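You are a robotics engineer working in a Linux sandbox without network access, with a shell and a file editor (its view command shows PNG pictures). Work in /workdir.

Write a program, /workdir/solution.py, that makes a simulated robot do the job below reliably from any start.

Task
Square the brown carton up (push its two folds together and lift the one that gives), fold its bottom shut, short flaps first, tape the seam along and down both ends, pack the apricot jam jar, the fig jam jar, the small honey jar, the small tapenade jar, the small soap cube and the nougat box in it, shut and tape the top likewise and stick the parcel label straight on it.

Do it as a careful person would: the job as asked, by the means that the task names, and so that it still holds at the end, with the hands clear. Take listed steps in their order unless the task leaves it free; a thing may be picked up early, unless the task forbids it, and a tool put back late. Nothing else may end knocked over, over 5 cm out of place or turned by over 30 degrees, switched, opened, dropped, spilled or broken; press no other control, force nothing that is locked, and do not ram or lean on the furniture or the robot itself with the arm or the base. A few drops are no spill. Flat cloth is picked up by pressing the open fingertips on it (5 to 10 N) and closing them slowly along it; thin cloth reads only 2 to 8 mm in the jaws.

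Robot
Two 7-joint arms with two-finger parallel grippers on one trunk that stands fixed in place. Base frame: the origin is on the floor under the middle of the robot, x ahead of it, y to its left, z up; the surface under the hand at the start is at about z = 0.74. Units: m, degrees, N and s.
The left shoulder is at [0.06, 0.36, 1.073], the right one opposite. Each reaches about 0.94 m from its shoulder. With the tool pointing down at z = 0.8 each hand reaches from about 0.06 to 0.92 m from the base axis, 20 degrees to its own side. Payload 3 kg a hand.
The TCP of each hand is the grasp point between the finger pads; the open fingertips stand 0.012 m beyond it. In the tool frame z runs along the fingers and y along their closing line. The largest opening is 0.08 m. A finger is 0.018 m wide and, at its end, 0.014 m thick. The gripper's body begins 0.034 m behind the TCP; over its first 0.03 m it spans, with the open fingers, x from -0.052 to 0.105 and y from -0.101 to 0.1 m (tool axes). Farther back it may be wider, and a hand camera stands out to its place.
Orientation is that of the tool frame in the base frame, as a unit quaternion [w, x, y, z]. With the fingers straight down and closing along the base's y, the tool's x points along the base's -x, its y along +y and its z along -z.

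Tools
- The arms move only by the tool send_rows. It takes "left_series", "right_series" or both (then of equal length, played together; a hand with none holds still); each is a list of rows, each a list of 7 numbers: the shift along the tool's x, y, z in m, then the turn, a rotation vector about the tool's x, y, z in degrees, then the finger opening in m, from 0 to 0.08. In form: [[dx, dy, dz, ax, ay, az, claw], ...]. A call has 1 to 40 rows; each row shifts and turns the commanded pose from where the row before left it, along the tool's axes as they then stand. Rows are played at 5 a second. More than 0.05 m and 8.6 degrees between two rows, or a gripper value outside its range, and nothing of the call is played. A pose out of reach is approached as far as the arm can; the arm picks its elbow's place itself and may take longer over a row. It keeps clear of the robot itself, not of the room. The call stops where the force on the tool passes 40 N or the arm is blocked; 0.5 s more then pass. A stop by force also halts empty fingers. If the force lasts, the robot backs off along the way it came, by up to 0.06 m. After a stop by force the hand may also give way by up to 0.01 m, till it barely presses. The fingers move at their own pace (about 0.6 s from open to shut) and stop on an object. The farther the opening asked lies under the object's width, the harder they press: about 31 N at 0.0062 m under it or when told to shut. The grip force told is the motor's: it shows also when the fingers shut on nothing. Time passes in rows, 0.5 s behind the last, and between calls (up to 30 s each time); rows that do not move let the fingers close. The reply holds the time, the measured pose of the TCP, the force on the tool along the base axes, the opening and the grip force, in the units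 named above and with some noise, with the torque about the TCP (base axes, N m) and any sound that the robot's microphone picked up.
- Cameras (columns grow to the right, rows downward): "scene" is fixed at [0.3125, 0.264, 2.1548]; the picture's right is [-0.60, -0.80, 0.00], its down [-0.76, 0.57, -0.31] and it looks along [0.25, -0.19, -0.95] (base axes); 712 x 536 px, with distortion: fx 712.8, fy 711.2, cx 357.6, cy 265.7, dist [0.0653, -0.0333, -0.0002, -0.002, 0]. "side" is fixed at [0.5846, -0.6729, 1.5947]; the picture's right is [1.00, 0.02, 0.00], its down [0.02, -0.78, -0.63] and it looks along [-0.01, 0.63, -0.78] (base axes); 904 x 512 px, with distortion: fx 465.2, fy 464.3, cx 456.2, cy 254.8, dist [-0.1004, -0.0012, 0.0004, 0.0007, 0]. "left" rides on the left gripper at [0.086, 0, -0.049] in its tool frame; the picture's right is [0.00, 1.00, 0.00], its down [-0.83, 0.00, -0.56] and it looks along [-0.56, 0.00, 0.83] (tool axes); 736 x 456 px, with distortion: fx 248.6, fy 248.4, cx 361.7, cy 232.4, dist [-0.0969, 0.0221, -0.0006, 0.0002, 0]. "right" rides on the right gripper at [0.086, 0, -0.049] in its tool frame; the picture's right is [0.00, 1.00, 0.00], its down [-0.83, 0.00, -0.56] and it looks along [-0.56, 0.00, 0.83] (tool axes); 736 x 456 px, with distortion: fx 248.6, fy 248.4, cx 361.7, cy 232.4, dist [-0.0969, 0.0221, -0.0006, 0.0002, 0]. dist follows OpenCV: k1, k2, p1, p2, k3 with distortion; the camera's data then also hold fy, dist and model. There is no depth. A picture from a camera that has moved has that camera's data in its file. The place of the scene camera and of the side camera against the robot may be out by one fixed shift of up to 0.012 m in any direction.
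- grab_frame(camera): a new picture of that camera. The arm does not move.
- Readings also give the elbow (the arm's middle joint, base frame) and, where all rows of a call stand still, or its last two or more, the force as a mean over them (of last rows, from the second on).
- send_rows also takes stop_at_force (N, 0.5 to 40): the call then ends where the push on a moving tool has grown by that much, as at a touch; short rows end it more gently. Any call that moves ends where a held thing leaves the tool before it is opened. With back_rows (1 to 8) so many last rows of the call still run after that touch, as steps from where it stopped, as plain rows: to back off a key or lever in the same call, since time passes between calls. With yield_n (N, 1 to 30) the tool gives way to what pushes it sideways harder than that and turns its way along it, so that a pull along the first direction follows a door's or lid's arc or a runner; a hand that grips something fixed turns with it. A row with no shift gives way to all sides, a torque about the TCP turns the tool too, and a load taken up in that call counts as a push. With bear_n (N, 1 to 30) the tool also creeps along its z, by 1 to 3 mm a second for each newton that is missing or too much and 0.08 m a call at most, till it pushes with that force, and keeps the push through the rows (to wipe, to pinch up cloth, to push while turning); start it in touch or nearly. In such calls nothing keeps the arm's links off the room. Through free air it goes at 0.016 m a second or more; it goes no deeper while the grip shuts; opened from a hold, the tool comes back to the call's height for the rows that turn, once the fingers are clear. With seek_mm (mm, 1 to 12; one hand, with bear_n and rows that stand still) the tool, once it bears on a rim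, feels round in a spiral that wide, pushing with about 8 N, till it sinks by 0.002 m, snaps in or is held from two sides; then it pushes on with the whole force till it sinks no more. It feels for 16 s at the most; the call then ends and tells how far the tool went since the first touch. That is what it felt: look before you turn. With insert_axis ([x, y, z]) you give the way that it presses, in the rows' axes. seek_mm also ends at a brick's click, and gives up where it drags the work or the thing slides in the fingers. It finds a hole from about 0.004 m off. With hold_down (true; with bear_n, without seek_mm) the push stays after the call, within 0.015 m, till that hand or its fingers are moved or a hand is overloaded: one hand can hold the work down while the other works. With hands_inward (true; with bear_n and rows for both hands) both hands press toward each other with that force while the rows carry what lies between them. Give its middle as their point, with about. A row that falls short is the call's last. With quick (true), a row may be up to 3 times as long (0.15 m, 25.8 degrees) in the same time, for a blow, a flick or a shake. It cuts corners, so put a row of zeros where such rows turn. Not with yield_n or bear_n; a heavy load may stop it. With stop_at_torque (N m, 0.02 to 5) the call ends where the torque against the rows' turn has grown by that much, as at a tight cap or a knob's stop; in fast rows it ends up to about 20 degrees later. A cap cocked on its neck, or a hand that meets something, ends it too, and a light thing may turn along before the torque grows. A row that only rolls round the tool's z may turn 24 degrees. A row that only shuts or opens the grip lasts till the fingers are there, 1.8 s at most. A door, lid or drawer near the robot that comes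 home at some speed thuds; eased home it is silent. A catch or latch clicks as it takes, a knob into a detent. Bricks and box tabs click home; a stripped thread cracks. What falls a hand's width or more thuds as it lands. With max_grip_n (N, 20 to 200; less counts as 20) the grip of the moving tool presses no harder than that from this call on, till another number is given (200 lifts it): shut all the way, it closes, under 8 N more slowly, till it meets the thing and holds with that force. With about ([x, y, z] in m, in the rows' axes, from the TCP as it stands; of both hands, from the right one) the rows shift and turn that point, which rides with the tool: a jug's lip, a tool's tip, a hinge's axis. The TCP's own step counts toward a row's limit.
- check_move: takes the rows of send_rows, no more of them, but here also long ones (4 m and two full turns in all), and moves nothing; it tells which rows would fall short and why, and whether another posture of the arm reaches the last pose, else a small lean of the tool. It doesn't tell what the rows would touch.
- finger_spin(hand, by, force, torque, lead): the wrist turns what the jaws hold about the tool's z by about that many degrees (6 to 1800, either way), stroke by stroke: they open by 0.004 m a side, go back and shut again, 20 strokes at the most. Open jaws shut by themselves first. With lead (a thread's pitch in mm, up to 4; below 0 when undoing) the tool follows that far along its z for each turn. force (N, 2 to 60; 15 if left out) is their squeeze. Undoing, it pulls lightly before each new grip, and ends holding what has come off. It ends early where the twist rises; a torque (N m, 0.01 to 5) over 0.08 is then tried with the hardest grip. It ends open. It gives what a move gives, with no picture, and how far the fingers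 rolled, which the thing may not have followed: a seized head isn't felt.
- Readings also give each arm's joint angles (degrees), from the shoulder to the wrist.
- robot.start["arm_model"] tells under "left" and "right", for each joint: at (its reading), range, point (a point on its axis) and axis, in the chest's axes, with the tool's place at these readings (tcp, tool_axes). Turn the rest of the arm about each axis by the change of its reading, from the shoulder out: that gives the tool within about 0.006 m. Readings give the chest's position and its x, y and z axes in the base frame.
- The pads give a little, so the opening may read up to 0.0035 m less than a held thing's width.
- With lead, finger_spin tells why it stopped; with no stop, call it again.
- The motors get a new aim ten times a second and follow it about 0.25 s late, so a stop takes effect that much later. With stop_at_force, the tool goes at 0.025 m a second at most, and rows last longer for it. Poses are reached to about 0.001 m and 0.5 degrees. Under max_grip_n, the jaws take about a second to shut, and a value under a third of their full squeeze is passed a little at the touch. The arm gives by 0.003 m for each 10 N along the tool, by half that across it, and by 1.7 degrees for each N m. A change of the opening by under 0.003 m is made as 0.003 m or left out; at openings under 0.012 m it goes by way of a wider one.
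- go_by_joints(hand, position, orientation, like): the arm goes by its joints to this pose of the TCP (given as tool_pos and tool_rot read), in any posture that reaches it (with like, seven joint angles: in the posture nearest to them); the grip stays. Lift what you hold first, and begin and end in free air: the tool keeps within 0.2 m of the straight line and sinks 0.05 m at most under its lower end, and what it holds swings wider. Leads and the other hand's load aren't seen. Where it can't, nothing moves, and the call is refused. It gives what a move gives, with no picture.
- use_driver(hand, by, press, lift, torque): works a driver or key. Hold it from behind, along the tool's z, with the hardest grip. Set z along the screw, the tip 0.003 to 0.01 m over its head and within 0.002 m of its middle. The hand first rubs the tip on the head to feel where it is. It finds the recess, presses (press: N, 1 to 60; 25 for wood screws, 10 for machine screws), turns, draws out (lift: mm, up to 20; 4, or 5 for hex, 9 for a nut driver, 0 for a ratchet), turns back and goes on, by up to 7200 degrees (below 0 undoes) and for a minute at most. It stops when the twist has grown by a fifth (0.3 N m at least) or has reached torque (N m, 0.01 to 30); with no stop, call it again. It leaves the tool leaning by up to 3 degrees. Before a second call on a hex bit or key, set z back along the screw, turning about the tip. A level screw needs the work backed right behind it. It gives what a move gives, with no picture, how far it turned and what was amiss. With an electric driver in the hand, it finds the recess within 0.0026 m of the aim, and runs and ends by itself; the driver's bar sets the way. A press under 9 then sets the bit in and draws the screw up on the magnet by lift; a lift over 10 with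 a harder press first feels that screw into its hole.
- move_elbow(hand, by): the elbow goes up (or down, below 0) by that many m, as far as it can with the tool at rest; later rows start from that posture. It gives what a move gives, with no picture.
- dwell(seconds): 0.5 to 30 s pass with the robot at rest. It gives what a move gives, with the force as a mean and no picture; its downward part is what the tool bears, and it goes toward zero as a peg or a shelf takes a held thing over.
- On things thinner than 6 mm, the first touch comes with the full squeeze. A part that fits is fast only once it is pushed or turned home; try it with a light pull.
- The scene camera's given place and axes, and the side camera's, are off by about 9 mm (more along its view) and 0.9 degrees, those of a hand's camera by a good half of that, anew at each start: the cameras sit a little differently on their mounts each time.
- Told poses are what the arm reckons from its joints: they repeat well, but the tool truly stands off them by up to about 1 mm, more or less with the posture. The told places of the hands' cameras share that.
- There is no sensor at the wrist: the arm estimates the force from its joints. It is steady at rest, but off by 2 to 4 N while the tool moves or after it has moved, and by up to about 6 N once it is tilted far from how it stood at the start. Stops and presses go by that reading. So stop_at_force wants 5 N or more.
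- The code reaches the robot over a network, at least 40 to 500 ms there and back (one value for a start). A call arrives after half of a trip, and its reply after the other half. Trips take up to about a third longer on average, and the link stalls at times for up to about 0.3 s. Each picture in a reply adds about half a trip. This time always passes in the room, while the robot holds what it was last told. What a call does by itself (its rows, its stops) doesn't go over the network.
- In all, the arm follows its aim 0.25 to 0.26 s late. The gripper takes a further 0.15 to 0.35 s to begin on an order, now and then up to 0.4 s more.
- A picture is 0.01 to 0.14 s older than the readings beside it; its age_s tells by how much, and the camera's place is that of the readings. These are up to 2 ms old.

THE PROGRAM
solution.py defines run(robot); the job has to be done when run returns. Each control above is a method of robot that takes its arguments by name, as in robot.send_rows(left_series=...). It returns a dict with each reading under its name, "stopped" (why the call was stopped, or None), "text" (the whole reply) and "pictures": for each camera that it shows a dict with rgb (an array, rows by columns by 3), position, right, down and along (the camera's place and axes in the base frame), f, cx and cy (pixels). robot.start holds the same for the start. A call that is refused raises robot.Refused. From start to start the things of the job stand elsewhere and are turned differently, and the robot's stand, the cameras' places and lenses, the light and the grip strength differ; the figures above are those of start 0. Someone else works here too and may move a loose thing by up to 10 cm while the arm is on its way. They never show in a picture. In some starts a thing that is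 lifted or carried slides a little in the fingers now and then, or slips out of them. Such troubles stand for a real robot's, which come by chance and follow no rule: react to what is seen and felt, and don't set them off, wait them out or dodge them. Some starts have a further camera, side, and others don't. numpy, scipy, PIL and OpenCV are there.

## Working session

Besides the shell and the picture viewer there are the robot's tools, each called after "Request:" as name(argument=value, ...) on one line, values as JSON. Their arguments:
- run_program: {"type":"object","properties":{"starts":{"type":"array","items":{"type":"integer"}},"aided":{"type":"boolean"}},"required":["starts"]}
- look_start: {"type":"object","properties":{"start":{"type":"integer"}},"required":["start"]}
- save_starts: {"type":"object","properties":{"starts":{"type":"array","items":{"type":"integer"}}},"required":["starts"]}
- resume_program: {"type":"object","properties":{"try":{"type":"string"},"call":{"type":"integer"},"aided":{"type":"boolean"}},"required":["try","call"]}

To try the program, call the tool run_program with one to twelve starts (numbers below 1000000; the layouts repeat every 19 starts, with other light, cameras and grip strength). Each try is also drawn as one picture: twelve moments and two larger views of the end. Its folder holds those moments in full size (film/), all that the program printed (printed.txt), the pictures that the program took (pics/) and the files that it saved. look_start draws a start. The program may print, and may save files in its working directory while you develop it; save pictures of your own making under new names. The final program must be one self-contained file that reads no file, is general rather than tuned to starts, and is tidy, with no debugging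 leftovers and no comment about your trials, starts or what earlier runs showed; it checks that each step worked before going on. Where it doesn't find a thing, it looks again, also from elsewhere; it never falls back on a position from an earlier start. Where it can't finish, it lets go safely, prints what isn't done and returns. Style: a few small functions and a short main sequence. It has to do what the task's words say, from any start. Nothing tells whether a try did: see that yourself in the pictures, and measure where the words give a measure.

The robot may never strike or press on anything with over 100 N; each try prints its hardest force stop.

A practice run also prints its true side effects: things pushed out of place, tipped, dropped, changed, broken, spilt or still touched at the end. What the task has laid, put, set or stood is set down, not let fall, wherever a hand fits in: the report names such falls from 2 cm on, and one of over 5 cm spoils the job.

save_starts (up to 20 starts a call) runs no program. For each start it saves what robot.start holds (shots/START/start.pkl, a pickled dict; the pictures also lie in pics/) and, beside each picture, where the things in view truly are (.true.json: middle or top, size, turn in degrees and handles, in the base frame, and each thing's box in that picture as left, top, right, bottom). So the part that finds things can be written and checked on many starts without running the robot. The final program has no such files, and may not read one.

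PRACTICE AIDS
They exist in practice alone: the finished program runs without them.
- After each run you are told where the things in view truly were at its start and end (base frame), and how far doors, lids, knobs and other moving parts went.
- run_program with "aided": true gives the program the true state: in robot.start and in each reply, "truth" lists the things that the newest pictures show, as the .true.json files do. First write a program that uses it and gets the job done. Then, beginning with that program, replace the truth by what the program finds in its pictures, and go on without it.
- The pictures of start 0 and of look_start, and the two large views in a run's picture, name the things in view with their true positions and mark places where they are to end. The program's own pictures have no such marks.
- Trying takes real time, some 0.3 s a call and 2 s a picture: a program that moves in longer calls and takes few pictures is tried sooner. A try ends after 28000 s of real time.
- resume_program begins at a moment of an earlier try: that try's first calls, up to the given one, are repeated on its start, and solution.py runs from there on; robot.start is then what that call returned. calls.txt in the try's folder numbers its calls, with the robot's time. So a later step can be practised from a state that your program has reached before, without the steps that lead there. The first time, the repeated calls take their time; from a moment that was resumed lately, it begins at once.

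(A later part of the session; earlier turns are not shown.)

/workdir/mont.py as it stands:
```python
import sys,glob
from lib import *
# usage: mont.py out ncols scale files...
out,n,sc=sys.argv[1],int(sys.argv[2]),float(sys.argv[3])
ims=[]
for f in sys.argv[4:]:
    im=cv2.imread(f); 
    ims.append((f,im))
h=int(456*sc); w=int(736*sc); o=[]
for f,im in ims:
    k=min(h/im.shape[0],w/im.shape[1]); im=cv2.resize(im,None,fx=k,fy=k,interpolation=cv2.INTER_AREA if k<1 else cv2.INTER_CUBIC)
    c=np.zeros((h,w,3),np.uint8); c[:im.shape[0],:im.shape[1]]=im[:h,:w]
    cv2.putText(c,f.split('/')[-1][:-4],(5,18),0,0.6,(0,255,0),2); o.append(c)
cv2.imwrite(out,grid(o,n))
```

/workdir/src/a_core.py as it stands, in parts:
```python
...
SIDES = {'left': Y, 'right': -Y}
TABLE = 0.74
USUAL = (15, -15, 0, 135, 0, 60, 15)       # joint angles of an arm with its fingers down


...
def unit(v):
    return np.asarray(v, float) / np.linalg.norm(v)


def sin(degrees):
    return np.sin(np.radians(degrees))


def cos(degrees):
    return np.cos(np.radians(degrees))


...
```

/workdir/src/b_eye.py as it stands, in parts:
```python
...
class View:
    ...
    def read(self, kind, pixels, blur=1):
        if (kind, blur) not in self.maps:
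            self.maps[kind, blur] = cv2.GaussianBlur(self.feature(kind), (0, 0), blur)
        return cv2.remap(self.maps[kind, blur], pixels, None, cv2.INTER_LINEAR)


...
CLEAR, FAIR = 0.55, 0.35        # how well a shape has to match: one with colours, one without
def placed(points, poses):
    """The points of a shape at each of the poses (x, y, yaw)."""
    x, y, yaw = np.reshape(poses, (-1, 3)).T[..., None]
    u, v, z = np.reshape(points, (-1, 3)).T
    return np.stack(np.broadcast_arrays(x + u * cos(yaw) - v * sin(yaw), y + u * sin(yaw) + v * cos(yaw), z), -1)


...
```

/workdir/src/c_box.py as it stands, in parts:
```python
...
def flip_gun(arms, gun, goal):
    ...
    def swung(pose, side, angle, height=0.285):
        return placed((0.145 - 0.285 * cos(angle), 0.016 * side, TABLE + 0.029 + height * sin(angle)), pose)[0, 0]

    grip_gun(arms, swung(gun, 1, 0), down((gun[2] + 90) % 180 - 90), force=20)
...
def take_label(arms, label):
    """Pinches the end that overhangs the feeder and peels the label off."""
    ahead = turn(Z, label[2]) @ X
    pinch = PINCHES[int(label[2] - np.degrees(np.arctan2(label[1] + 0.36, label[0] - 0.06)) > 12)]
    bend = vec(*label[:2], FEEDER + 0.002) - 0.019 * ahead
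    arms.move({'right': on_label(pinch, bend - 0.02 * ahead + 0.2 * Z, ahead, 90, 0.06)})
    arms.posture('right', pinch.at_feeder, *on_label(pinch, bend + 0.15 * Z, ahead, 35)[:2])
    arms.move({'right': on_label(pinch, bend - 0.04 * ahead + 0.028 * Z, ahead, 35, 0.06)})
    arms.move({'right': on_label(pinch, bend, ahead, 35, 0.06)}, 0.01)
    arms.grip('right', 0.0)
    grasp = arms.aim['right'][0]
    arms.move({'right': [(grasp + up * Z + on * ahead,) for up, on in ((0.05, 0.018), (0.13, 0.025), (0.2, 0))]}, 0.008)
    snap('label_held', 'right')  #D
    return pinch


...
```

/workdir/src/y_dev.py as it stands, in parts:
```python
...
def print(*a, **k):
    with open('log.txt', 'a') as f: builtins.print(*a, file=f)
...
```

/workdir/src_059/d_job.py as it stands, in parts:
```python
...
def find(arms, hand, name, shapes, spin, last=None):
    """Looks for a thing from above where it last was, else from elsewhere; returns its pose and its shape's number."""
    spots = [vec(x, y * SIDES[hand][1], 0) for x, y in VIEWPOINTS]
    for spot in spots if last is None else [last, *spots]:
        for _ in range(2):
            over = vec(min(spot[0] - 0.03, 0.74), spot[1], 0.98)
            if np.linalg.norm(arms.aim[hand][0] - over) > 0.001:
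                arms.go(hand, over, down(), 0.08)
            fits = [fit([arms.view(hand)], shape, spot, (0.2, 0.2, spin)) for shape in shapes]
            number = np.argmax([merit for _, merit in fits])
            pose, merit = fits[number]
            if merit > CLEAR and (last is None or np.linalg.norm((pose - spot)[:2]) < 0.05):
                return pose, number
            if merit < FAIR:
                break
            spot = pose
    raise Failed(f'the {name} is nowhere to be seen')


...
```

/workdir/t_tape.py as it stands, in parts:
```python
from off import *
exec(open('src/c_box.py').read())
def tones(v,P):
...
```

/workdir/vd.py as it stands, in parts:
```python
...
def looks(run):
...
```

```bash
cd /workdir; for s in 8 11 0; do ./L 061_start$s | head -60; done; ./L 061_start13 "#1[0-9][0-9]" 260 | tail -32; ls runs/061_start13 runs/061_start13/pics | head -80
```

```text
runs/061_start8 15:47:13
 > 3 find tape gun 631,-239,4 n0 true 635,-243,769 y4 t0 [.81] 7s
 > 3 find label 683,-403,-8 n0 true 689,-404,815 y-97 t0 [.81] 1s
== label 1 [.74,-.507,3.0] .045
== label 7 [.714,-.51,.0] -.02
== label 13 [.64,-.364,14.0] -.08
 > 72 find tape gun 631,-239,4 n0 true 635,-243,769 y4 t0 [.83] 4s
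 > [-12.4,45.3,6.1,86.1,81.7,93.3,58.8]
 > 86 find tape gun 630,-234,5 n0 true 634,-237,769 y4 t0 [.82] 5s
== drop 4
 > 86 find tape gun 630,-234,5 n0 true 634,-237,769 y4 t0 [.82] 6s
 > 96 find tape gun 521,-185,-62 n0 true 525,-188,769 y-61 t0 [.7,.79] 8s
 > 107 find tape gun 632,-234,4 n0 true 637,-237,769 y4 t0 [.77,.82] 9s
== drop 2
 > 109 find tape gun 633,-234,5 n0 true 637,-237,769 y4 t0 [.82] 5s
 > 117 find tape gun 624,-241,1 n0 true 628,-244,769 y1 t0 [.83] 5s
runs/061_start11 15:47:13
 > 3 find tape gun 653,-303,1 n0 true 648,-298,769 y0 t0 [.9] 6s
 > 5 find label 675,-522,12 n0 true 674,-517,815 y-78 t0 [.43,.82] 2s
== label 2 [.714,-.402,3.0] -.02
== label 8 [.689,-.404,-7.0] -.08
== label 14 [.715,-.356,-17.0] .045
 > 75 find tape gun 653,-302,1 n0 true 648,-298,769 y0 t0 [.91] 4s
 > [-16.2,47.5,3.7,82.2,79.1,98.9,59.8]
 > 89 find tape gun 653,-303,2 n0 true 648,-299,769 y1 t0 [.91] 4s
== drop 3
 > 89 find tape gun 653,-303,2 n0 true 648,-299,769 y1 t0 [.91] 5s
 > 99 find tape gun 573,-130,25 n1 true 567,-128,767 y26 t175 [.33,.61,.36,.83] 16s
#105 flip_gun |r 799,-316,1034 e 1,0,25 F -2,0,-1 w 22.0 | th 2 in 606,44,813 y-11 STOP stopped in row 14 (right hand): the force on the tool changed by as much as was asked; the
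 > 112 find tape gun 660,-308,3 n0 true 656,-304,769 y2 t0 [.87,.91] 9s
== drop 5
 > 114 find tape gun 661,-308,3 n0 true 656,-304,769 y2 t0 [.9] 5s
 > 124 find tape gun 654,-391,-140 n1 true 651,-386,767 y-142 t176 [.4,.75,.36,.75] 16s
#130 flip_gun |r 797,-316,1035 e -1,-0,26 F -0,-1,-3 w 22.0 | th 2 in 606,44,813 y-11 STOP stopped in row 14 (right hand): the force on the tool changed by as much as was asked; the
 > 137 find tape gun 659,-306,2 n0 true 654,-302,769 y1 t0 [.89,.9] 8s
runs/061_start0 15:47:13
 > 3 find tape gun 609,-291,-5 n0 true 606,-292,769 y-6 t0 [.87] 6s
 > 3 find label 621,-453,-9 n0 true 620,-454,815 y-99 t0 [.95] 1s
== label 3 [.689,-.509,-2.0] -.08
== label 9 [.612,-.463,7.0] .045
== label 15 [.6,-.363,4.0] -.02
 > 72 find tape gun 608,-290,-5 n0 true 606,-292,769 y-6 t0 [.91] 4s
 > [-15.4,46.8,4.0,83.3,79.8,97.7,59.7]
 > 86 find tape gun 608,-287,-4 n0 true 606,-288,769 y-5 t0 [.9] 5s
== drop 4
 > 86 find tape gun 608,-287,-4 n0 true 606,-288,769 y-5 t0 [.9] 4s
 > 96 find tape gun 511,-270,-22 n0 true 508,-271,769 y-23 t0 [.77,.9] 9s
 > 107 find tape gun 608,-289,-4 n0 true 607,-289,769 y-5 t0 [.84,.9] 9s
== drop 2
 > 109 find tape gun 608,-289,-4 n0 true 607,-289,769 y-5 t0 [.9] 5s
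 > 117 find tape gun 599,-279,-12 n0 true 597,-280,769 y-12 t0 [.9] 5s
 > 126 find tape gun 608,-288,-4 n0 true 606,-289,769 y-5 t0 [.9] 4s
 > 3 find label 638,-364,14 n0 true 640,-364,815 y-76 t0 [.91] 1s
== label 5 [.733,-.415,2.0] -.02
== label 11 [.674,-.517,12.0] -.08
== label 17 [.664,-.419,15.0] .045
 > 72 find tape gun 618,-204,-1 n0 true 619,-202,769 y-2 t0 [.87] 4s
 > [-12.8,45.3,11.1,86.9,80.7,88.6,58.7]
 > 86 find tape gun 617,-203,-1 n0 true 618,-201,769 y-1 t0 [.88] 5s
== drop 4
 > 86 find tape gun 617,-203,-1 n0 true 618,-201,769 y-1 t0 [.88] 4s
#101 find |r 740,-351,980 e -0,-1,0 F -2,2,-2 | th 2 in 533,155,816 y-89
#103 find |r 491,-350,979 e 1,-0,-1 F -1,2,0 | th 2 in 533,155,816 y-89
#105 find |r 619,-101,980 e -1,-1,0 F 1,2,-0 | th 2 in 533,155,816 y-89
#107 find |r 669,58,981 e -1,-1,1 F -0,1,-0 | th 2 in 533,155,816 y-89
 > 108 find tape gun 697,56,-20 n1 true 697,57,775 y-19 t176 [.01,.02,.01,.01,.39,.72,.36,.85] 126s
#109 grip_gun |r 571,117,969 e -1,-2,0 F -1,2,-0 | th 2 in 533,155,816 y-89
#110 grip_gun |r 572,118,769 e 0,-1,-0 F 0,1,-1 | th 2 in 533,155,816 y-89
#111 grip_gun |r 572,118,769 e 0,-0,0 F 1,1,-1 w 22.2 | th 2 in 533,155,816 y-89
#112 flip_gun |r 730,59,1027 e -109,38,-42 F 0,1,-5 w 21.9 | th 2 in 533,158,813 y-89 NOTE ['right hand out of reach,approached as far as the arm can: row 24 (row 24: the arm is stretched; short by .012 m and .0 degrees)']
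Trouble: a pose was out of reach
#113 let_go |r 731,60,1022 e 1,1,262 F -0,1,-4 w 21.9 | th 2 in 533,158,813 y-89 STOP stopped in row 1 (right hand): the force on the tool changed by as much as was asked; the 
#114 let_go |r 730,58,1022 e -1,-1,-0 F -0,1,2 | th 2 in 498,157,813 y-87
#115 let_go |r 730,59,1032 e -1,-1,-120 F -0,1,0 | th 2 in 498,157,813 y-87 NOTE ['right hand out of reach,approached as far as the arm can: row 1 (row 1: the arm is stretched; short by .008 m and .0 degrees)']
#116 find |r 666,55,980 e -1,-0,1 F -2,-0,1 | th 2 in 498,157,813 y-87
#118 find |r 639,150,980 e 1,-0,-0 F 1,1,-1 | th 2 in 498,157,813 y-87
#120 find |r 620,-279,979 e -0,1,-1 F -0,1,0 | th 2 in 498,157,813 y-87
#122 find |r 619,-500,979 e -1,0,-1 F 2,1,0 | th 2 in 498,157,813 y-87
#124 find |r 739,-352,980 e -1,-2,0 F 1,0,-1 | th 2 in 498,157,813 y-87
#126 find |r 490,-350,980 e 0,0,-0 F 0,1,-0 | th 2 in 498,157,813 y-87
#128 find |r 620,-102,980 e -0,-2,0 F 0,1,-1 | th 2 in 498,157,813 y-87
#130 find |r 456,100,980 e 0,-0,-0 F 0,0,1 | th 2 in 498,157,813 y-87
 > find FAILED [.26,.21,.52,.67,.22,.27,.53,.54,.02,.06,.01,.01,.01,.04,.01,.01,.02,.06,.01,.01,.01,.02,.01,.01,.16,.07,.38,.53,.29,.22,.66]
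GUN FAILED the tape gun is nowhere to be seen
runs/061_start13:
calls.txt
film
film.png
log.txt
looks.jsonl
pics
printed.txt
solution.py

runs/061_start13/pics:
000_left.json
000_left.png
000_right.json
000_right.png
000_scene.json
000_scene.png
000_side.json
000_side.png
003_right.json
003_right.png
098_right.json
098_right.png
115_right.json
115_right.png
125_right.json
125_right.png
128_right.json
128_right.png
130_right.json
130_right.png
133_right.json
133_right.png
136_right.json
136_right.png
139_right.json
139_right.png
142_right.json
142_right.png
144_right.json
144_right.png
154_right.json
154_right.png
157_right.json
157_right.png
159_right.json
159_right.png
162_right.json
162_right.png
164_right.json
164_right.png
167_right.json
167_right.png
169_right.json
169_right.png
172_right.json
172_right.png
```

```bash
cd /workdir; ./L 061_start4 "#1[1-9][0-9]" 220 | tail -22; ls runs/061_start4/pics | tail -30 | grep png; python - <<'E'
import json
for s in (4,13):
    for l in open(f'runs/061_start{s}/looks.jsonl'):
        d=json.loads(l); g=d['truth'].get('green tape gun')
        if d['call']>112: print(s,d['call'],d['tag'],[round(v,3) for v in d['position']],g and (g['centre'],g['yaw'],g['tilt']))
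E
```

```text
 > 88 find tape gun 677,-337,-1 n0 true 673,-335,769 y-2 t0 [.86] 4s
== drop 3
 > 88 find tape gun 677,-337,-1 n0 true 673,-335,769 y-2 t0 [.86] 4s
 > 98 find tape gun 602,-321,-6 n0 true 599,-319,769 y-7 t0 [.74,.86] 9s
 > 109 find tape gun 679,-338,-1 n0 true 675,-336,769 y-2 t0 [.81,.87] 9s
== drop 5
 > 109 find tape gun 679,-338,-1 n0 true 675,-336,769 y-2 t0 [.87] 4s
#110 grip_gun |r 632,-353,969 e -0,-0,-0 F -1,-2,0 | th 2 in 610,47,813 y-119
#111 grip_gun |r 631,-352,769 e -1,1,-0 F 0,-2,2 | th 2 in 610,47,813 y-119
#112 grip_gun |r 631,-352,769 e -1,0,0 F 1,-2,2 w 21.8 | th 2 in 610,47,813 y-119
#113 drop |r 710,-342,998 e 0,-1,-1 F -0,-0,1 | th 2 in 615,62,816 y-127
#114 let_go |r 710,-342,998 e -0,0,0 F -1,-0,2 | th 2 in 615,62,816 y-127
#115 let_go |r 717,-380,1089 e -0,1,-0 F -2,-1,1 | in 615,62,816 y-127
#116 find |r 648,-338,980 e -0,0,-0 F -0,-2,-1 | th 2 in 615,62,816 y-127
#118 find |r 620,-280,980 e -0,0,-0 F 2,-1,1 | th 2 in 615,62,816 y-127
#120 find |r 619,-500,980 e -1,0,1 F 1,-0,-0 | in 615,62,816 y-127
#122 find |r 740,-350,980 e -0,-0,-0 F 1,-2,0 | th 2 in 615,62,816 y-127
#124 find |r 491,-348,980 e 1,2,-0 F 1,-2,0 | th 2 in 615,62,816 y-127
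#126 find |r 621,-101,979 e 1,-1,-1 F -0,-1,1 | th 2 in 615,62,816 y-127
#128 find |r 644,-156,978 e 1,0,-2 F 0,-1,0 | th 2 in 615,62,816 y-127
 > find FAILED [.14,.29,.19,.23,.12,.33,.19,.24,.04,.05,.19,.2,.14,.19,.18,.24,.14,.26,.21,.24,.29,.28,.54,.76,.2,.24,.35,.53]
GUN FAILED the tape gun is nowhere to be seen
003_right.png
007_right.png
102_right.png
119_right.png
129_right.png
131_right.png
142_right.png
144_right.png
154_right.png
157_right.png
160_right.png
163_right.png
165_right.png
168_right.png
170_right.png
4 117 find [0.562, -0.337, 1.029] ([0.656, -0.145, 0.795], -79.0, 99)
4 119 find [0.534, -0.28, 1.029] ([0.656, -0.145, 0.795], -79.0, 99)
4 121 find [0.534, -0.499, 1.03] ([0.656, -0.145, 0.795], -79.0, 99)
4 123 find [0.654, -0.349, 1.029] ([0.656, -0.145, 0.795], -79.0, 99)
4 125 find [0.406, -0.349, 1.029] ([0.656, -0.145, 0.795], -79.0, 99)
4 127 find [0.536, -0.101, 1.029] ([0.656, -0.145, 0.795], -79.0, 99)
4 129 find [0.559, -0.156, 1.028] ([0.656, -0.145, 0.795], -79.0, 99)
13 117 find [0.58, 0.055, 1.03] ([0.656, 0.148, 0.792], -4.0, 90)
13 119 find [0.552, 0.149, 1.029] ([0.656, 0.148, 0.792], -4.0, 90)
13 121 find [0.533, -0.28, 1.028] None
13 123 find [0.533, -0.5, 1.028] ([0.656, 0.148, 0.792], -4.0, 90)
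13 125 find [0.653, -0.352, 1.03] ([0.656, 0.148, 0.792], -4.0, 90)
13 127 find [0.404, -0.35, 1.03] ([0.656, 0.148, 0.792], -4.0, 90)
13 129 find [0.533, -0.102, 1.03] ([0.656, 0.148, 0.792], -4.0, 90)
13 131 find [0.369, 0.1, 1.029] ([0.656, 0.148, 0.792], -4.0, 90)
```

```bash
cd /workdir; python mont.py v/a.png 2 1 runs/061_start4/pics/168_right.png runs/061_start4/pics/170_right.png runs/061_start13/pics/154_right.png runs/061_start13/pics/157_right.png
```

```text
(no output)
```

View /workdir/v/a.png

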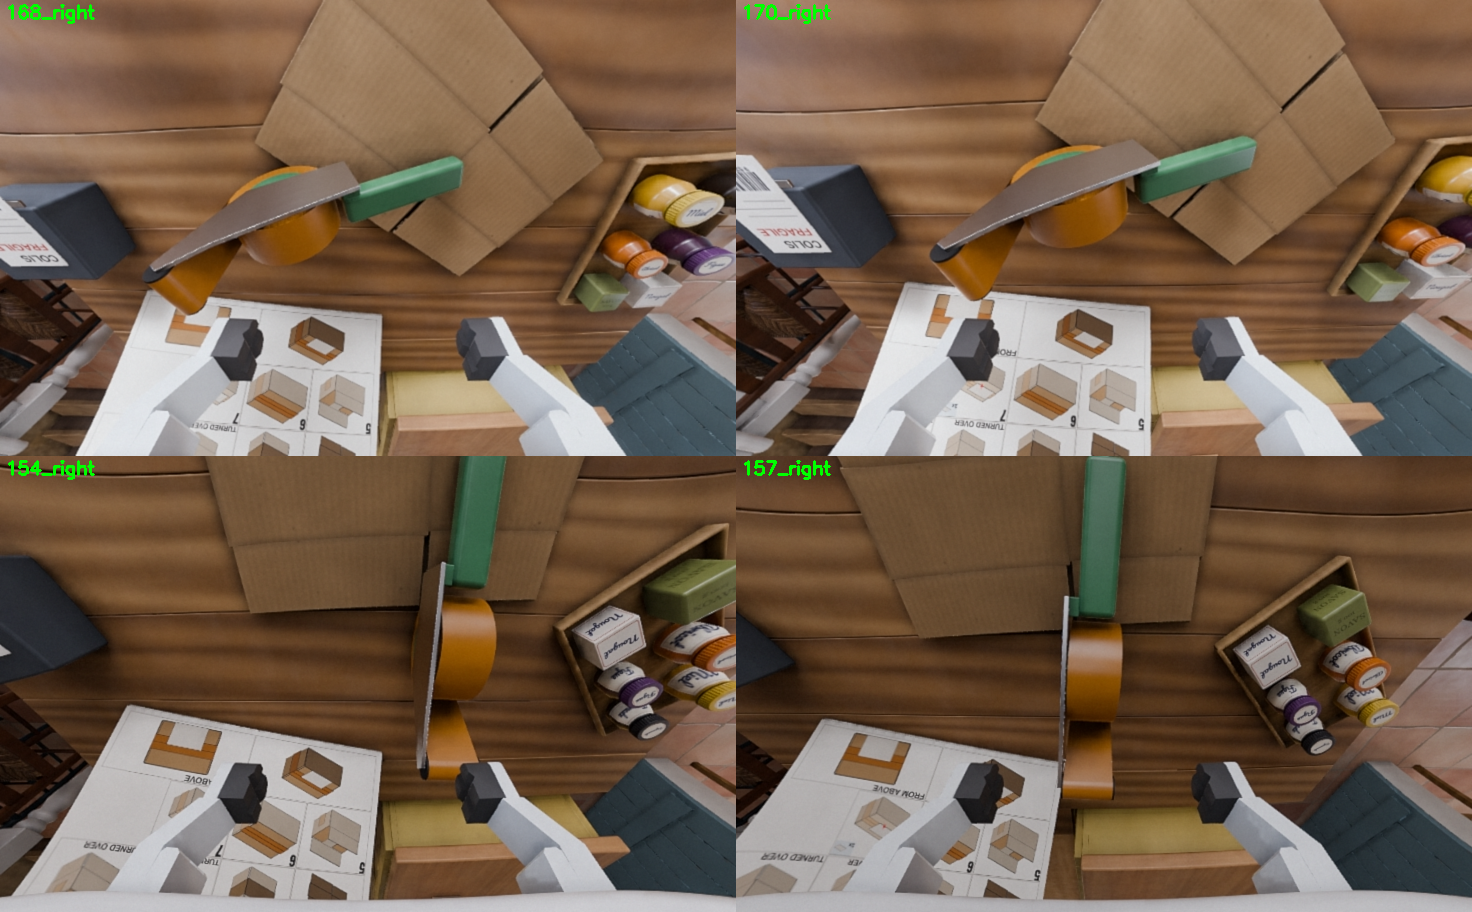

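```bash
cd /workdir; python - <<'E'
import re
p='src/d_job.py'; s=open(p).read()
s=s.replace("""    for spot in spots if last is None else [last, *spots]:
        for _ in range(2):
""","""    for spot in spots if last is None else [last, *spots]:
        enough = CLEAR
        for _ in range(2):
""")
s=s.replace("if merit > CLEAR and (last is None or np","if merit > enough and (last is None or np")
s=s.replace("""            spot = pose
    raise""","""            spot, enough = pose, FAIR if merit > CLEAR else CLEAR
    raise""")
open(p,'w').write(s)
p='src/c_box.py'; s=open(p).read()
s=s.replace("""        return placed((0.145 - 0.285 * cos(angle), 0.016 * side, TABLE + 0.029 + height * sin(angle)), pose)[0, 0]
""","""        point = placed((0.145 - 0.285 * cos(angle), 0.016 * side, TABLE + 0.029 + height * sin(angle)), pose)[0, 0]
        away = (point - RIGHT_SHOULDER) * (X + Y)
        return point - unit(away) * max(0.0, np.linalg.norm(away) - 0.775) * sin(angle)      # stays within reach
""")
s=s.replace("np.arctan2(label[1] + 0.36, label[0] - 0.06)","np.arctan2(*(label - RIGHT_SHOULDER)[1::-1])")
open(p,'w').write(s)
p='src/a_core.py'; s=open(p).read()
s=s.replace("TABLE = 0.74\n","TABLE = 0.74\nRIGHT_SHOULDER = np.array([0.06, -0.36, 1.073])\n")
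open(p,'w').write(s)
E
cat > e.py <<'E'
STATE=None
CALL0=STATE['call'] if STATE else 0
def experiment(job, steps): return steps
E
./B; cat fake.py | head -60; python fake.py | tail -5
```

```text
"""Dry run against a robot that only echoes poses, with a blind fit, to catch coding errors."""
import sys,json,os,numpy as np
from scipy.spatial.transform import Rotation as R
import lib
os.makedirs('/tmp/fk',exist_ok=True)
class Rob:
    Refused=RuntimeError
    def __init__(s): s.start=dict(lib.start(0)); s.r=dict(s.start); s.t=0; s.n=0
    def rep(s): r=dict(s.r); r.update(text='',stopped=None); return r
    def send_rows(s,**k):
        f=sys._getframe(); names=[]
        while f: names.append(f.f_code.co_name); f=f.f_back
        for h in('left','right'):
            rows=k.get(h+'_series')
            if not rows: continue
            assert len(rows)<=40; json.dumps(rows)
            p=np.array(s.r[h+'_tool_pos']); q=s.r[h+'_tool_rot']; M=R.from_quat(np.roll(q,-1))
            for r in rows:
                assert np.linalg.norm(r[:3])<=0.05 and np.linalg.norm(r[3:6])<=8.6 and 0<=r[6]<=0.08,r
                p=p+M.apply(r[:3]); M=M*R.from_rotvec(np.radians(r[3:6]))
            s.r[h+'_tool_pos']=p; s.r[h+'_tool_rot']=np.roll(M.as_quat(),1)
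            s.r[h+'_width']=0.045 if rows[-1][6]==0.02 else 0.0025 if 'pinch_card' in names else 0.022 if rows[-1][6]==0 else rows[-1][6]
        s.t+=len(rows or k['left_series'])/5+0.5
        return s.rep()
    def go_by_joints(s,hand,position,orientation,like): s.r[hand+'_tool_pos']=position; s.r[hand+'_tool_rot']=orientation; return s.rep()
    def dwell(s,seconds): return s.rep()
    def grab_frame(s,camera): s.n+=1; return dict(pictures={camera:s.start['pictures'].get(camera)})
src=open('solution.py').read().replace("< unloaded + 2.5","< -99").replace('return along_seam and','return True or'); rob=Rob(); os.chdir('/tmp/fk'); os.system('rm -f log.txt looks.jsonl'); g={}; exec(src,g)
g['_fit' if '_fit' in g else 'fit']=lambda v,s,guess,sp:(np.array(guess,float),0.9); g['mount_error']=lambda p:np.zeros(6)
g['run'](rob); print(rob.t,rob.n); os.system('grep -c . log.txt; grep -a "Trouble\|FAILED" log.txt; tail -2 log.txt | cut -c1-150')
354
== 14 take the hands clear t=0.0 STATE {'step': 14, 'call': 376, 'errors': {'left': [0.0, 0.0, 0.0, 0.0, 0.0, 0.0], 'right': [0.0, 0.0, 0.0, 0.0, 0.0,
#377 park |l 450,280,1080 e -0,0,0 F 0,0,0 |r 450,-280,1080 e 0,0,0 F 0,0,0 |  NOTE ['']
690.3000000000001 86/workdir/fake.py:30: SyntaxWarning: invalid escape sequence '\|'
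  g['run'](rob); print(rob.t,rob.n); os.system('grep -c . log.txt; grep -a "Trouble\|FAILED" log.txt; tail -2 log.txt | cut -c1-150')
```

Request:
run_program(starts=[57,58,59,60,61,62,63,64,65,66,67,68], aided=true)

```text
start 57: the program ran to its end; ended at 310 s after 122 calls; force stops 3, the hardest at 43 N; side effects: none; picture: runs/062_start57/film.png
truly, at the start (base frame, m): brown carton middle [0.552, 0.057, 0.741], turned -55.0 degrees; apricot jam jar middle [0.734, 0.365, 0.774], turned -134.0 degrees; brown carton inside top [0.517, 0.033, 0.813], turned -55.0 degrees; fig jam jar middle [0.677, 0.305, 0.774], turned -134.0 degrees; small honey jar middle [0.796, 0.306, 0.774], turned -134.0 degrees; small tapenade jar middle [0.739, 0.247, 0.774], turned -134.0 degrees; small soap cube middle [0.673, 0.423, 0.767], turned -134.0 degrees; nougat box middle [0.616, 0.364, 0.765], turned -134.0 degrees; parcel label middle [0.62, -0.454, 0.815], turned -99.0 degrees; brown carton front bottom flap middle [0.484, 0.009, 0.741], turned to 0.0 degrees (shut 90.0, open 0.0); brown carton left bottom flap middle [0.469, 0.036, 0.747], turned to 0.0 degrees (shut 90.0, open 0.0); brown carton back bottom flap middle [0.564, -0.105, 0.75], turned to 0.0 degrees (shut 90.0, open 0.0); brown carton left wall middle [0.534, 0.081, 0.747], turned to 2.0 degrees (shut 90.0, open 0.0); brown carton right bottom flap middle [0.584, -0.128, 0.744], turned to -0.0 degrees (shut 90.0, open 0.0); brown carton back wall middle [0.632, -0.058, 0.75], turned to 178.0 degrees (shut 90.0, open 0.0); brown carton left top flap middle [0.599, 0.127, 0.747], turned to 0.0 degrees (shut 90.0, open 0.0)
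truly, at the end (base frame, m): brown carton middle [0.622, 0.136, 0.857], turned -174.0 degrees; apricot jam jar middle [0.734, 0.365, 0.774], turned -134.0 degrees; brown carton inside top [0.63, 0.065, 0.899], turned -174.0 degrees; fig jam jar middle [0.677, 0.305, 0.774], turned -134.0 degrees; small honey jar middle [0.796, 0.306, 0.774], turned -134.0 degrees; small tapenade jar middle [0.739, 0.247, 0.774], turned -134.0 degrees; small soap cube middle [0.673, 0.423, 0.767], turned -134.0 degrees; nougat box middle [0.616, 0.364, 0.765], turned -134.0 degrees; parcel label middle [0.62, -0.454, 0.815], turned -99.0 degrees; brown carton front bottom flap middle [0.621, 0.152, 0.936], turned to -26.3 degrees (shut 90.0, open 0.0); brown carton back bottom flap middle [0.637, -0.002, 0.941], turned to 6.3 degrees (shut 90.0, open 0.0); brown carton right bottom flap middle [0.561, 0.058, 0.916], turned to 64.9 degrees (shut 90.0, open 0.0); brown carton left bottom flap middle [0.7, 0.073, 0.918], turned to 62.1 degrees (shut 90.0, open 0.0)
truly, parts that move: brown carton front bottom flap turns from 90 (shut) to 0 (open) degrees: 0 at the start, -56.7 to 0.2 on the way, -26.3 at the end; brown carton left bottom flap turns from 90 (shut) to 0 (open) degrees: 0 at the start, 0 to 102.7 on the way, 62.1 at the end; brown carton back bottom flap turns from 90 (shut) to 0 (open) degrees: 0 at the start, -22.4 to 21.1 on the way, 6.3 at the end; brown carton left wall turns from 90 (shut) to 0 (open) degrees: 2 at the start, 2 to 133.8 on the way, 89.7 at the end; brown carton right bottom flap turns from 90 (shut) to 0 (open) degrees: -0 at the start, -0 to 103 on the way, 64.9 at the end; brown carton back wall turns from 90 (shut) to 0 (open) degrees: 178 at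 the start, 46.2 to 178 on the way, 90.3 at the end; brown carton left top flap turns from 90 (shut) to 0 (open) degrees: 0 at the start, 0 to 0 on the way, 0 at the end; brown carton front top flap turns from 90 (shut) to 0 (open) degrees: 0 at the start, 0 to 0.2 on the way, 0.2 at the end

start 58: the program ran to its end; ended at 1213 s after 464 calls; force stops 1, the hardest at 40 N; side effects: none; picture: runs/062_start58/film.png
truly, at the start (base frame, m): brown carton middle [0.616, -0.018, 0.741], turned -71.0 degrees; apricot jam jar middle [0.778, 0.273, 0.774], turned -89.0 degrees; brown carton inside top [0.576, -0.032, 0.813], turned -71.0 degrees; fig jam jar middle [0.779, 0.191, 0.774], turned -89.0 degrees; small honey jar middle [0.863, 0.274, 0.774], turned -89.0 degrees; small tapenade jar middle [0.864, 0.192, 0.774], turned -89.0 degrees; small soap cube middle [0.693, 0.272, 0.767], turned -89.0 degrees; nougat box middle [0.694, 0.19, 0.765], turned -89.0 degrees; parcel label middle [0.74, -0.506, 0.815], turned -87.0 degrees; brown carton back bottom flap middle [0.582, -0.177, 0.75], turned to 0.0 degrees (shut 90.0, open 0.0); brown carton right bottom flap middle [0.595, -0.205, 0.744], turned to -0.0 degrees (shut 90.0, open 0.0); brown carton back wall middle [0.66, -0.151, 0.75], turned to 178.0 degrees (shut 90.0, open 0.0); brown carton front bottom flap middle [0.537, -0.045, 0.741], turned to 0.0 degrees (shut 90.0, open 0.0); brown carton left bottom flap middle [0.531, -0.015, 0.747], turned to 0.0 degrees (shut 90.0, open 0.0); green tape gun middle [0.665, -0.318, 0.769], turned 1.0 degrees; brown carton left wall middle [0.606, 0.01, 0.747], turned to 2.0 degrees (shut 90.0, open 0.0)
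truly, at the end (base frame, m): brown carton middle [0.592, 0.106, 0.856], turned -175.0 degrees; apricot jam jar middle [0.778, 0.273, 0.774], turned -89.0 degrees; brown carton inside top [0.599, 0.035, 0.899], turned -175.0 degrees; fig jam jar middle [0.779, 0.191, 0.774], turned -89.0 degrees; small honey jar middle [0.863, 0.274, 0.774], turned -89.0 degrees; small tapenade jar middle [0.864, 0.192, 0.774], turned -89.0 degrees; small soap cube middle [0.693, 0.272, 0.767], turned -89.0 degrees; nougat box middle [0.694, 0.19, 0.765], turned -89.0 degrees; parcel label middle [0.74, -0.506, 0.815], turned -87.0 degrees; brown carton front bottom flap middle [0.595, 0.071, 0.904], turned to 90.1 degrees (shut 90.0, open 0.0); brown carton back bottom flap middle [0.603, -0.001, 0.905], turned to 90.1 degrees (shut 90.0, open 0.0); brown carton right bottom flap middle [0.533, 0.029, 0.901], turned to 89.8 degrees (shut 90.0, open 0.0); brown carton left bottom flap middle [0.665, 0.041, 0.901], turned to 89.8 degrees (shut 90.0, open 0.0); brown carton back wall middle [0.607, -0.037, 0.858], turned to 89.7 degrees (shut 90.0, open 0.0); brown carton right wall middle [0.498, 0.025, 0.857], turned to 90.3 degrees (shut 90.0, open 0.0)
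truly, parts that move: brown carton back bottom flap turns from 90 (shut) to 0 (open) degrees: 0 at the start, -23.3 to 90.3 on the way, 90.1 at the end; brown carton right bottom flap turns from 90 (shut) to 0 (open) degrees: -0 at the start, -0 to 102.9 on the way, 89.8 at the end; brown carton back wall turns from 90 (shut) to 0 (open) degrees: 178 at the start, 46.1 to 178 on the way, 89.7 at the end; brown carton front bottom flap turns from 90 (shut) to 0 (open) degrees: 0 at the start, -57.8 to 90.3 on the way, 90.1 at the end; brown carton left bottom flap turns from 90 (shut) to 0 (open) degrees: 0 at the start, 0 to 102.7 on the way, 89.8 at the end; brown carton left wall turns from 90 (shut) to 0 (open) degrees: 2 at the start, 2 to 133.9 on the way, 90.3 at the end; brown carton back top flap turns from 90 (shut) to 0 (open) degrees: 0 at the start, -1.2 to 1.8 on the way, 0.9 at the end; brown carton right top flap turns from 90 (shut) to 0 (open) degrees: -0 at the start, -0 to 1.3 on the way, 0.1 at the end

start 59: the program ran to its end; ended at 543 s after 212 calls; force stops 1, the hardest at 40 N; side effects: pc gun is still touched; picture: runs/062_start59/film.png
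truly, at the start (base frame, m): brown carton middle [0.615, 0.085, 0.741], turned -81.0 degrees; apricot jam jar middle [0.788, 0.381, 0.774], turned -174.0 degrees; brown carton inside top [0.573, 0.078, 0.813], turned -81.0 degrees; fig jam jar middle [0.707, 0.372, 0.774], turned -174.0 degrees; small honey jar middle [0.798, 0.296, 0.774], turned -174.0 degrees; small tapenade jar middle [0.717, 0.287, 0.774], turned -174.0 degrees; small soap cube middle [0.779, 0.465, 0.767], turned -174.0 degrees; nougat box middle [0.697, 0.456, 0.765], turned -174.0 degrees; parcel label middle [0.715, -0.402, 0.815], turned -87.0 degrees; brown carton back bottom flap middle [0.556, -0.066, 0.75], turned to 0.0 degrees (shut 90.0, open 0.0); brown carton front bottom flap middle [0.533, 0.072, 0.741], turned to 0.0 degrees (shut 90.0, open 0.0); brown carton left bottom flap middle [0.531, 0.102, 0.747], turned to 0.0 degrees (shut 90.0, open 0.0); brown carton back wall middle [0.637, -0.053, 0.75], turned to 178.0 degrees (shut 90.0, open 0.0); goods tray middle [0.748, 0.376, 0.748], turned -174.0 degrees; brown carton left wall middle [0.61, 0.115, 0.747], turned to 2.0 degrees (shut 90.0, open 0.0); brown carton back top flap middle [0.719, -0.039, 0.75], turned to 0.0 degrees (shut 90.0, open 0.0)
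truly, at the end (base frame, m): brown carton middle [0.745, 0.051, 0.857], turned 156.0 degrees; apricot jam jar middle [0.788, 0.381, 0.774], turned -174.0 degrees; brown carton inside top [0.716, -0.014, 0.899], turned 156.0 degrees; fig jam jar middle [0.707, 0.372, 0.774], turned -174.0 degrees; small honey jar middle [0.798, 0.296, 0.774], turned -174.0 degrees; small tapenade jar middle [0.717, 0.287, 0.774], turned -174.0 degrees; small soap cube middle [0.779, 0.465, 0.767], turned -174.0 degrees; nougat box middle [0.697, 0.456, 0.765], turned -174.0 degrees; parcel label middle [0.715, -0.402, 0.815], turned -87.0 degrees; brown carton front bottom flap middle [0.733, 0.026, 0.926], turned to 51.8 degrees (shut 90.0, open 0.0); brown carton left bottom flap middle [0.776, -0.04, 0.903], turned to 87.0 degrees (shut 90.0, open 0.0); green tape gun middle [0.447, 0.022, 0.881], turned 14.0 degrees; brown carton back bottom flap middle [0.698, -0.054, 0.927], turned to 51.3 degrees (shut 90.0, open 0.0); brown carton left wall middle [0.808, -0.055, 0.857], turned to 89.8 degrees (shut 90.0, open 0.0); brown carton right bottom flap middle [0.655, 0.013, 0.903], turned to 87.0 degrees (shut 90.0, open 0.0); brown carton back wall middle [0.686, -0.079, 0.858], turned to 90.2 degrees (shut 90.0, open 0.0)
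truly, parts that move: brown carton back bottom flap turns from 90 (shut) to 0 (open) degrees: 0 at the start, -23.6 to 90.3 on the way, 51.3 at the end; brown carton front bottom flap turns from 90 (shut) to 0 (open) degrees: 0 at the start, -56.9 to 90.4 on the way, 51.8 at the end; brown carton left bottom flap turns from 90 (shut) to 0 (open) degrees: 0 at the start, 0 to 102.8 on the way, 87 at the end; brown carton back wall turns from 90 (shut) to 0 (open) degrees: 178 at the start, 45.5 to 178 on the way, 90.2 at the end; brown carton left wall turns from 90 (shut) to 0 (open) degrees: 2 at the start, 2 to 134.5 on the way, 89.8 at the end; brown carton back top flap turns from 90 (shut) to 0 (open) degrees: 0 at the start, -0.4 to 1.9 on the way, 0.4 at the end; brown carton left top flap turns from 90 (shut) to 0 (open) degrees: 0 at the start, 0 to 1.3 on the way, 1.3 at the end; brown carton front top flap turns from 90 (shut) to 0 (open) degrees: 0 at the start, 0 to 0.2 on the way, 0.2 at the end

start 60: the program ran to its end; ended at 1157 s after 445 calls; force stops 1, the hardest at 40 N; side effects: none; picture: runs/062_start60/film.png
truly, at the start (base frame, m): apricot jam jar middle [0.661, 0.257, 0.774], turned -179.0 degrees; brown carton inside top [0.631, -0.018, 0.813], turned -123.0 degrees; fig jam jar middle [0.579, 0.255, 0.774], turned -179.0 degrees; small honey jar middle [0.663, 0.172, 0.774], turned -179.0 degrees; small tapenade jar middle [0.581, 0.17, 0.774], turned -179.0 degrees; small soap cube middle [0.659, 0.342, 0.767], turned -179.0 degrees; nougat box middle [0.578, 0.34, 0.765], turned -179.0 degrees; parcel label middle [0.689, -0.509, 0.815], turned -92.0 degrees; brown carton back wall middle [0.59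, -0.158, 0.75], turned to 178.0 degrees (shut 90.0, open 0.0); brown carton back top flap middle [0.659, -0.203, 0.75], turned to 0.0 degrees (shut 90.0, open 0.0); brown carton right wall middle [0.573, -0.183, 0.744], turned to 2.0 degrees (shut 90.0, open 0.0); brown carton back bottom flap middle [0.52, -0.113, 0.75], turned to 0.0 degrees (shut 90.0, open 0.0); brown carton right top flap middle [0.64, -0.227, 0.744], turned to -0.0 degrees (shut 90.0, open 0.0); brown carton right bottom flap middle [0.506, -0.14, 0.744], turned to -0.0 degrees (shut 90.0, open 0.0); brown carton left wall middle [0.682, -0.016, 0.747], turned to 2.0 degrees (shut 90.0, open 0.0); brown carton front top flap middle [0.735, -0.086, 0.741], turned to 0.0 degrees (shut 90.0, open 0.0)
truly, at the end (base frame, m): brown carton middle [0.587, 0.078, 0.856], turned -169.0 degrees; apricot jam jar middle [0.661, 0.257, 0.774], turned -179.0 degrees; brown carton inside top [0.6, 0.008, 0.899], turned -169.0 degrees; fig jam jar middle [0.579, 0.255, 0.774], turned -179.0 degrees; small honey jar middle [0.663, 0.172, 0.774], turned -179.0 degrees; small tapenade jar middle [0.581, 0.172, 0.774], turned -179.0 degrees; small soap cube middle [0.66, 0.342, 0.767], turned -179.0 degrees; nougat box middle [0.578, 0.34, 0.765], turned -179.0 degrees; parcel label middle [0.689, -0.509, 0.815], turned -92.0 degrees; brown carton back bottom flap middle [0.604, -0.028, 0.905], turned to 90.0 degrees (shut 90.0, open 0.0); brown carton front bottom flap middle [0.594, 0.044, 0.904], turned to 90.0 degrees (shut 90.0, open 0.0); brown carton right bottom flap middle [0.534, -0.005, 0.901], turned to 89.7 degrees (shut 90.0, open 0.0); brown carton left bottom flap middle [0.664, 0.02, 0.901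], turned to 89.7 degrees (shut 90.0, open 0.0); brown carton back wall middle [0.611, -0.063, 0.858], turned to 91.1 degrees (shut 90.0, open 0.0); brown carton right wall middle [0.499, -0.011, 0.857], turned to 88.9 degrees (shut 90.0, open 0.0)
truly, parts that move: brown carton back wall turns from 90 (shut) to 0 (open) degrees: 178 at the start, 46.3 to 178 on the way, 91.1 at the end; brown carton back top flap turns from 90 (shut) to 0 (open) degrees: 0 at the start, -1.3 to 1.9 on the way, 0.9 at the end; brown carton right wall turns from 90 (shut) to 0 (open) degrees: 2 at the start, 2 to 133.7 on the way, 88.9 at the end; brown carton back bottom flap turns from 90 (shut) to 0 (open) degrees: 0 at the start, -22.4 to 90.4 on the way, 90 at the end; brown carton right top flap turns from 90 (shut) to 0 (open) degrees: -0 at the start, -0.7 to -0 on the way, -0.4 at the end; brown carton right bottom flap turns from 90 (shut) to 0 (open) degrees: -0 at the start, -0 to 102.7 on the way, 89.7 at the end; brown carton left wall turns from 90 (shut) to 0 (open) degrees: 2 at the start, 2 to 105.2 on the way, 88.9 at the end; brown carton front top flap turns from 90 (shut) to 0 (open) degrees: 0 at the start, 0 to 0.2 on the way, 0.2 at the end

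start 61: the program ran to its end; ended at 545 s after 204 calls; force stops 1, the hardest at 40 N; side effects: pc gun is still touched; picture: runs/062_start61/film.png
truly, at the start (base frame, m): brown carton middle [0.647, 0.027, 0.741], turned -119.0 degrees; apricot jam jar middle [0.744, 0.284, 0.774], turned 93.0 degrees; brown carton inside top [0.61, 0.047, 0.813], turned -119.0 degrees; fig jam jar middle [0.74, 0.366, 0.774], turned 93.0 degrees; small honey jar middle [0.659, 0.279, 0.774], turned 93.0 degrees; small tapenade jar middle [0.655, 0.361, 0.774], turned 93.0 degrees; small soap cube middle [0.829, 0.289, 0.767], turned 93.0 degrees; nougat box middle [0.825, 0.371, 0.765], turned 93.0 degrees; parcel label middle [0.67, -0.513, 0.815], turned -89.0 degrees; brown carton back top flap middle [0.653, -0.135, 0.75], turned to 0.0 degrees (shut 90.0, open 0.0); brown carton back wall middle [0.58, -0.096, 0.75], turned to 178.0 degrees (shut 90.0, open 0.0); brown carton right bottom flap middle [0.496, -0.084, 0.744], turned to -0.0 degrees (shut 90.0, open 0.0); brown carton back bottom flap middle [0.507, -0.056, 0.75], turned to 0.0 degrees (shut 90.0, open 0.0); green tape gun middle [0.674, -0.336, 0.769], turned -4.0 degrees; brown carton front top flap middle [0.72, -0.012, 0.741], turned to 0.0 degrees (shut 90.0, open 0.0); brown carton left top flap middle [0.731, 0.016, 0.747], turned to 0.0 degrees (shut 90.0, open 0.0)
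truly, at the end (base frame, m): brown carton middle [0.742, 0.043, 0.856], turned 158.0 degrees; apricot jam jar middle [0.744, 0.284, 0.774], turned 93.0 degrees; brown carton inside top [0.715, -0.022, 0.899], turned 158.0 degrees; fig jam jar middle [0.74, 0.366, 0.774], turned 93.0 degrees; small honey jar middle [0.659, 0.279, 0.774], turned 93.0 degrees; small tapenade jar middle [0.655, 0.361, 0.774], turned 93.0 degrees; small soap cube middle [0.829, 0.289, 0.767], turned 93.0 degrees; nougat box middle [0.825, 0.371, 0.765], turned 93.0 degrees; parcel label middle [0.67, -0.513, 0.815], turned -89.0 degrees; brown carton front bottom flap middle [0.732, 0.018, 0.926], turned to 51.8 degrees (shut 90.0, open 0.0); brown carton left bottom flap middle [0.776, -0.047, 0.903], turned to 87.0 degrees (shut 90.0, open 0.0); green tape gun middle [0.463, 0.015, 0.886], turned 14.0 degrees; brown carton back bottom flap middle [0.699, -0.062, 0.927], turned to 51.4 degrees (shut 90.0, open 0.0); brown carton left wall middle [0.809, -0.061, 0.857], turned to 89.8 degrees (shut 90.0, open 0.0); brown carton right bottom flap middle [0.654, 0.003, 0.903], turned to 87.0 degrees (shut 90.0, open 0.0); brown carton back wall middle [0.688, -0.089, 0.858], turned to 90.1 degrees (shut 90.0, open 0.0)
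truly, parts that move: brown carton back top flap turns from 90 (shut) to 0 (open) degrees: 0 at the start, -1.3 to 1.9 on the way, 0.2 at the end; brown carton back wall turns from 90 (shut) to 0 (open) degrees: 178 at the start, 45.8 to 178 on the way, 90.1 at the end; brown carton right bottom flap turns from 90 (shut) to 0 (open) degrees: -0 at the start, -0 to 102.6 on the way, 87 at the end; brown carton back bottom flap turns from 90 (shut) to 0 (open) degrees: 0 at the start, -25.3 to 90.3 on the way, 51.4 at the end; brown carton front top flap turns from 90 (shut) to 0 (open) degrees: 0 at the start, -20.7 to 0.6 on the way, -20.7 at the end; brown carton left top flap turns from 90 (shut) to 0 (open) degrees: 0 at the start, 0 to 0 on the way, 0 at the end; brown carton left bottom flap turns from 90 (shut) to 0 (open) degrees: 0 at the start, 0 to 102.7 on the way, 87 at the end; brown carton front bottom flap turns from 90 (shut) to 0 (open) degrees: 0 at the start, -57.6 to 90.4 on the way, 51.8 at the end

start 62: the program ran to its end; ended at 1215 s after 461 calls; force stops 1, the hardest at 40 N; side effects: none; picture: runs/062_start62/film.png
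truly, at the start (base frame, m): brown carton middle [0.607, 0.107, 0.741], turned -69.0 degrees; apricot jam jar middle [0.794, 0.37, 0.774], turned 91.0 degrees; brown carton inside top [0.568, 0.092, 0.813], turned -69.0 degrees; fig jam jar middle [0.792, 0.452, 0.774], turned 91.0 degrees; small honey jar middle [0.709, 0.368, 0.774], turned 91.0 degrees; small tapenade jar middle [0.707, 0.45, 0.774], turned 91.0 degrees; small soap cube middle [0.879, 0.372, 0.767], turned 91.0 degrees; nougat box middle [0.877, 0.454, 0.765], turned 91.0 degrees; parcel label middle [0.733, -0.415, 0.815], turned -88.0 degrees; brown carton back bottom flap middle [0.579, -0.053, 0.75], turned to 0.0 degrees (shut 90.0, open 0.0); brown carton right bottom flap middle [0.593, -0.08, 0.744], turned to -0.0 degrees (shut 90.0, open 0.0); brown carton front bottom flap middle [0.53, 0.078, 0.741], turned to 0.0 degrees (shut 90.0, open 0.0); brown carton back wall middle [0.657, -0.024, 0.75], turned to 178.0 degrees (shut 90.0, open 0.0); brown carton left bottom flap middle [0.522, 0.107, 0.747], turned to 0.0 degrees (shut 90.0, open 0.0); brown carton right wall middle [0.667, -0.052, 0.744], turned to 2.0 degrees (shut 90.0, open 0.0); brown carton left wall middle [0.597, 0.135, 0.747], turned to 2.0 degrees (shut 90.0, open 0.0)
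truly, at the end (base frame, m): brown carton middle [0.596, 0.112, 0.857], turned -175.0 degrees; apricot jam jar middle [0.794, 0.37, 0.774], turned 91.0 degrees; brown carton inside top [0.601, 0.041, 0.899], turned -175.0 degrees; fig jam jar middle [0.792, 0.452, 0.774], turned 91.0 degrees; small honey jar middle [0.709, 0.368, 0.774], turned 91.0 degrees; small tapenade jar middle [0.707, 0.45, 0.774], turned 91.0 degrees; small soap cube middle [0.879, 0.372, 0.767], turned 91.0 degrees; nougat box middle [0.877, 0.454, 0.765], turned 91.0 degrees; parcel label middle [0.733, -0.415, 0.815], turned -88.0 degrees; brown carton front bottom flap middle [0.598, 0.077, 0.904], turned to 90.2 degrees (shut 90.0, open 0.0); brown carton back bottom flap middle [0.606, 0.005, 0.905], turned to 90.2 degrees (shut 90.0, open 0.0); brown carton right bottom flap middle [0.536, 0.036, 0.901], turned to 89.9 degrees (shut 90.0, open 0.0); brown carton left bottom flap middle [0.668, 0.046, 0.901], turned to 89.9 degrees (shut 90.0, open 0.0); brown carton back wall middle [0.609, -0.031, 0.858], turned to 89.3 degrees (shut 90.0, open 0.0); brown carton right wall middle [0.501, 0.032, 0.857], turned to 90.7 degrees (shut 90.0, open 0.0)
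truly, parts that move: brown carton back bottom flap turns from 90 (shut) to 0 (open) degrees: 0 at the start, -24.3 to 90.3 on the way, 90.2 at the end; brown carton right bottom flap turns from 90 (shut) to 0 (open) degrees: -0 at the start, -0 to 102.9 on the way, 89.9 at the end; brown carton front bottom flap turns from 90 (shut) to 0 (open) degrees: 0 at the start, -56.6 to 90.3 on the way, 90.2 at the end; brown carton back wall turns from 90 (shut) to 0 (open) degrees: 178 at the start, 45.3 to 178 on the way, 89.3 at the end; brown carton left bottom flap turns from 90 (shut) to 0 (open) degrees: 0 at the start, 0 to 102.7 on the way, 89.9 at the end; brown carton right wall turns from 90 (shut) to 0 (open) degrees: 2 at the start, 2 to 134.7 on the way, 90.7 at the end; brown carton left wall turns from 90 (shut) to 0 (open) degrees: 2 at the start, 2 to 100.1 on the way, 90.7 at the end; brown carton left top flap turns from 90 (shut) to 0 (open) degrees: 0 at the start, 0 to 0.5 on the way, 0.3 at the end

start 63: the program ran to its end; ended at 542 s after 212 calls; force stops 1, the hardest at 40 N; side effects: pc gun is still touched; picture: runs/062_start63/film.png
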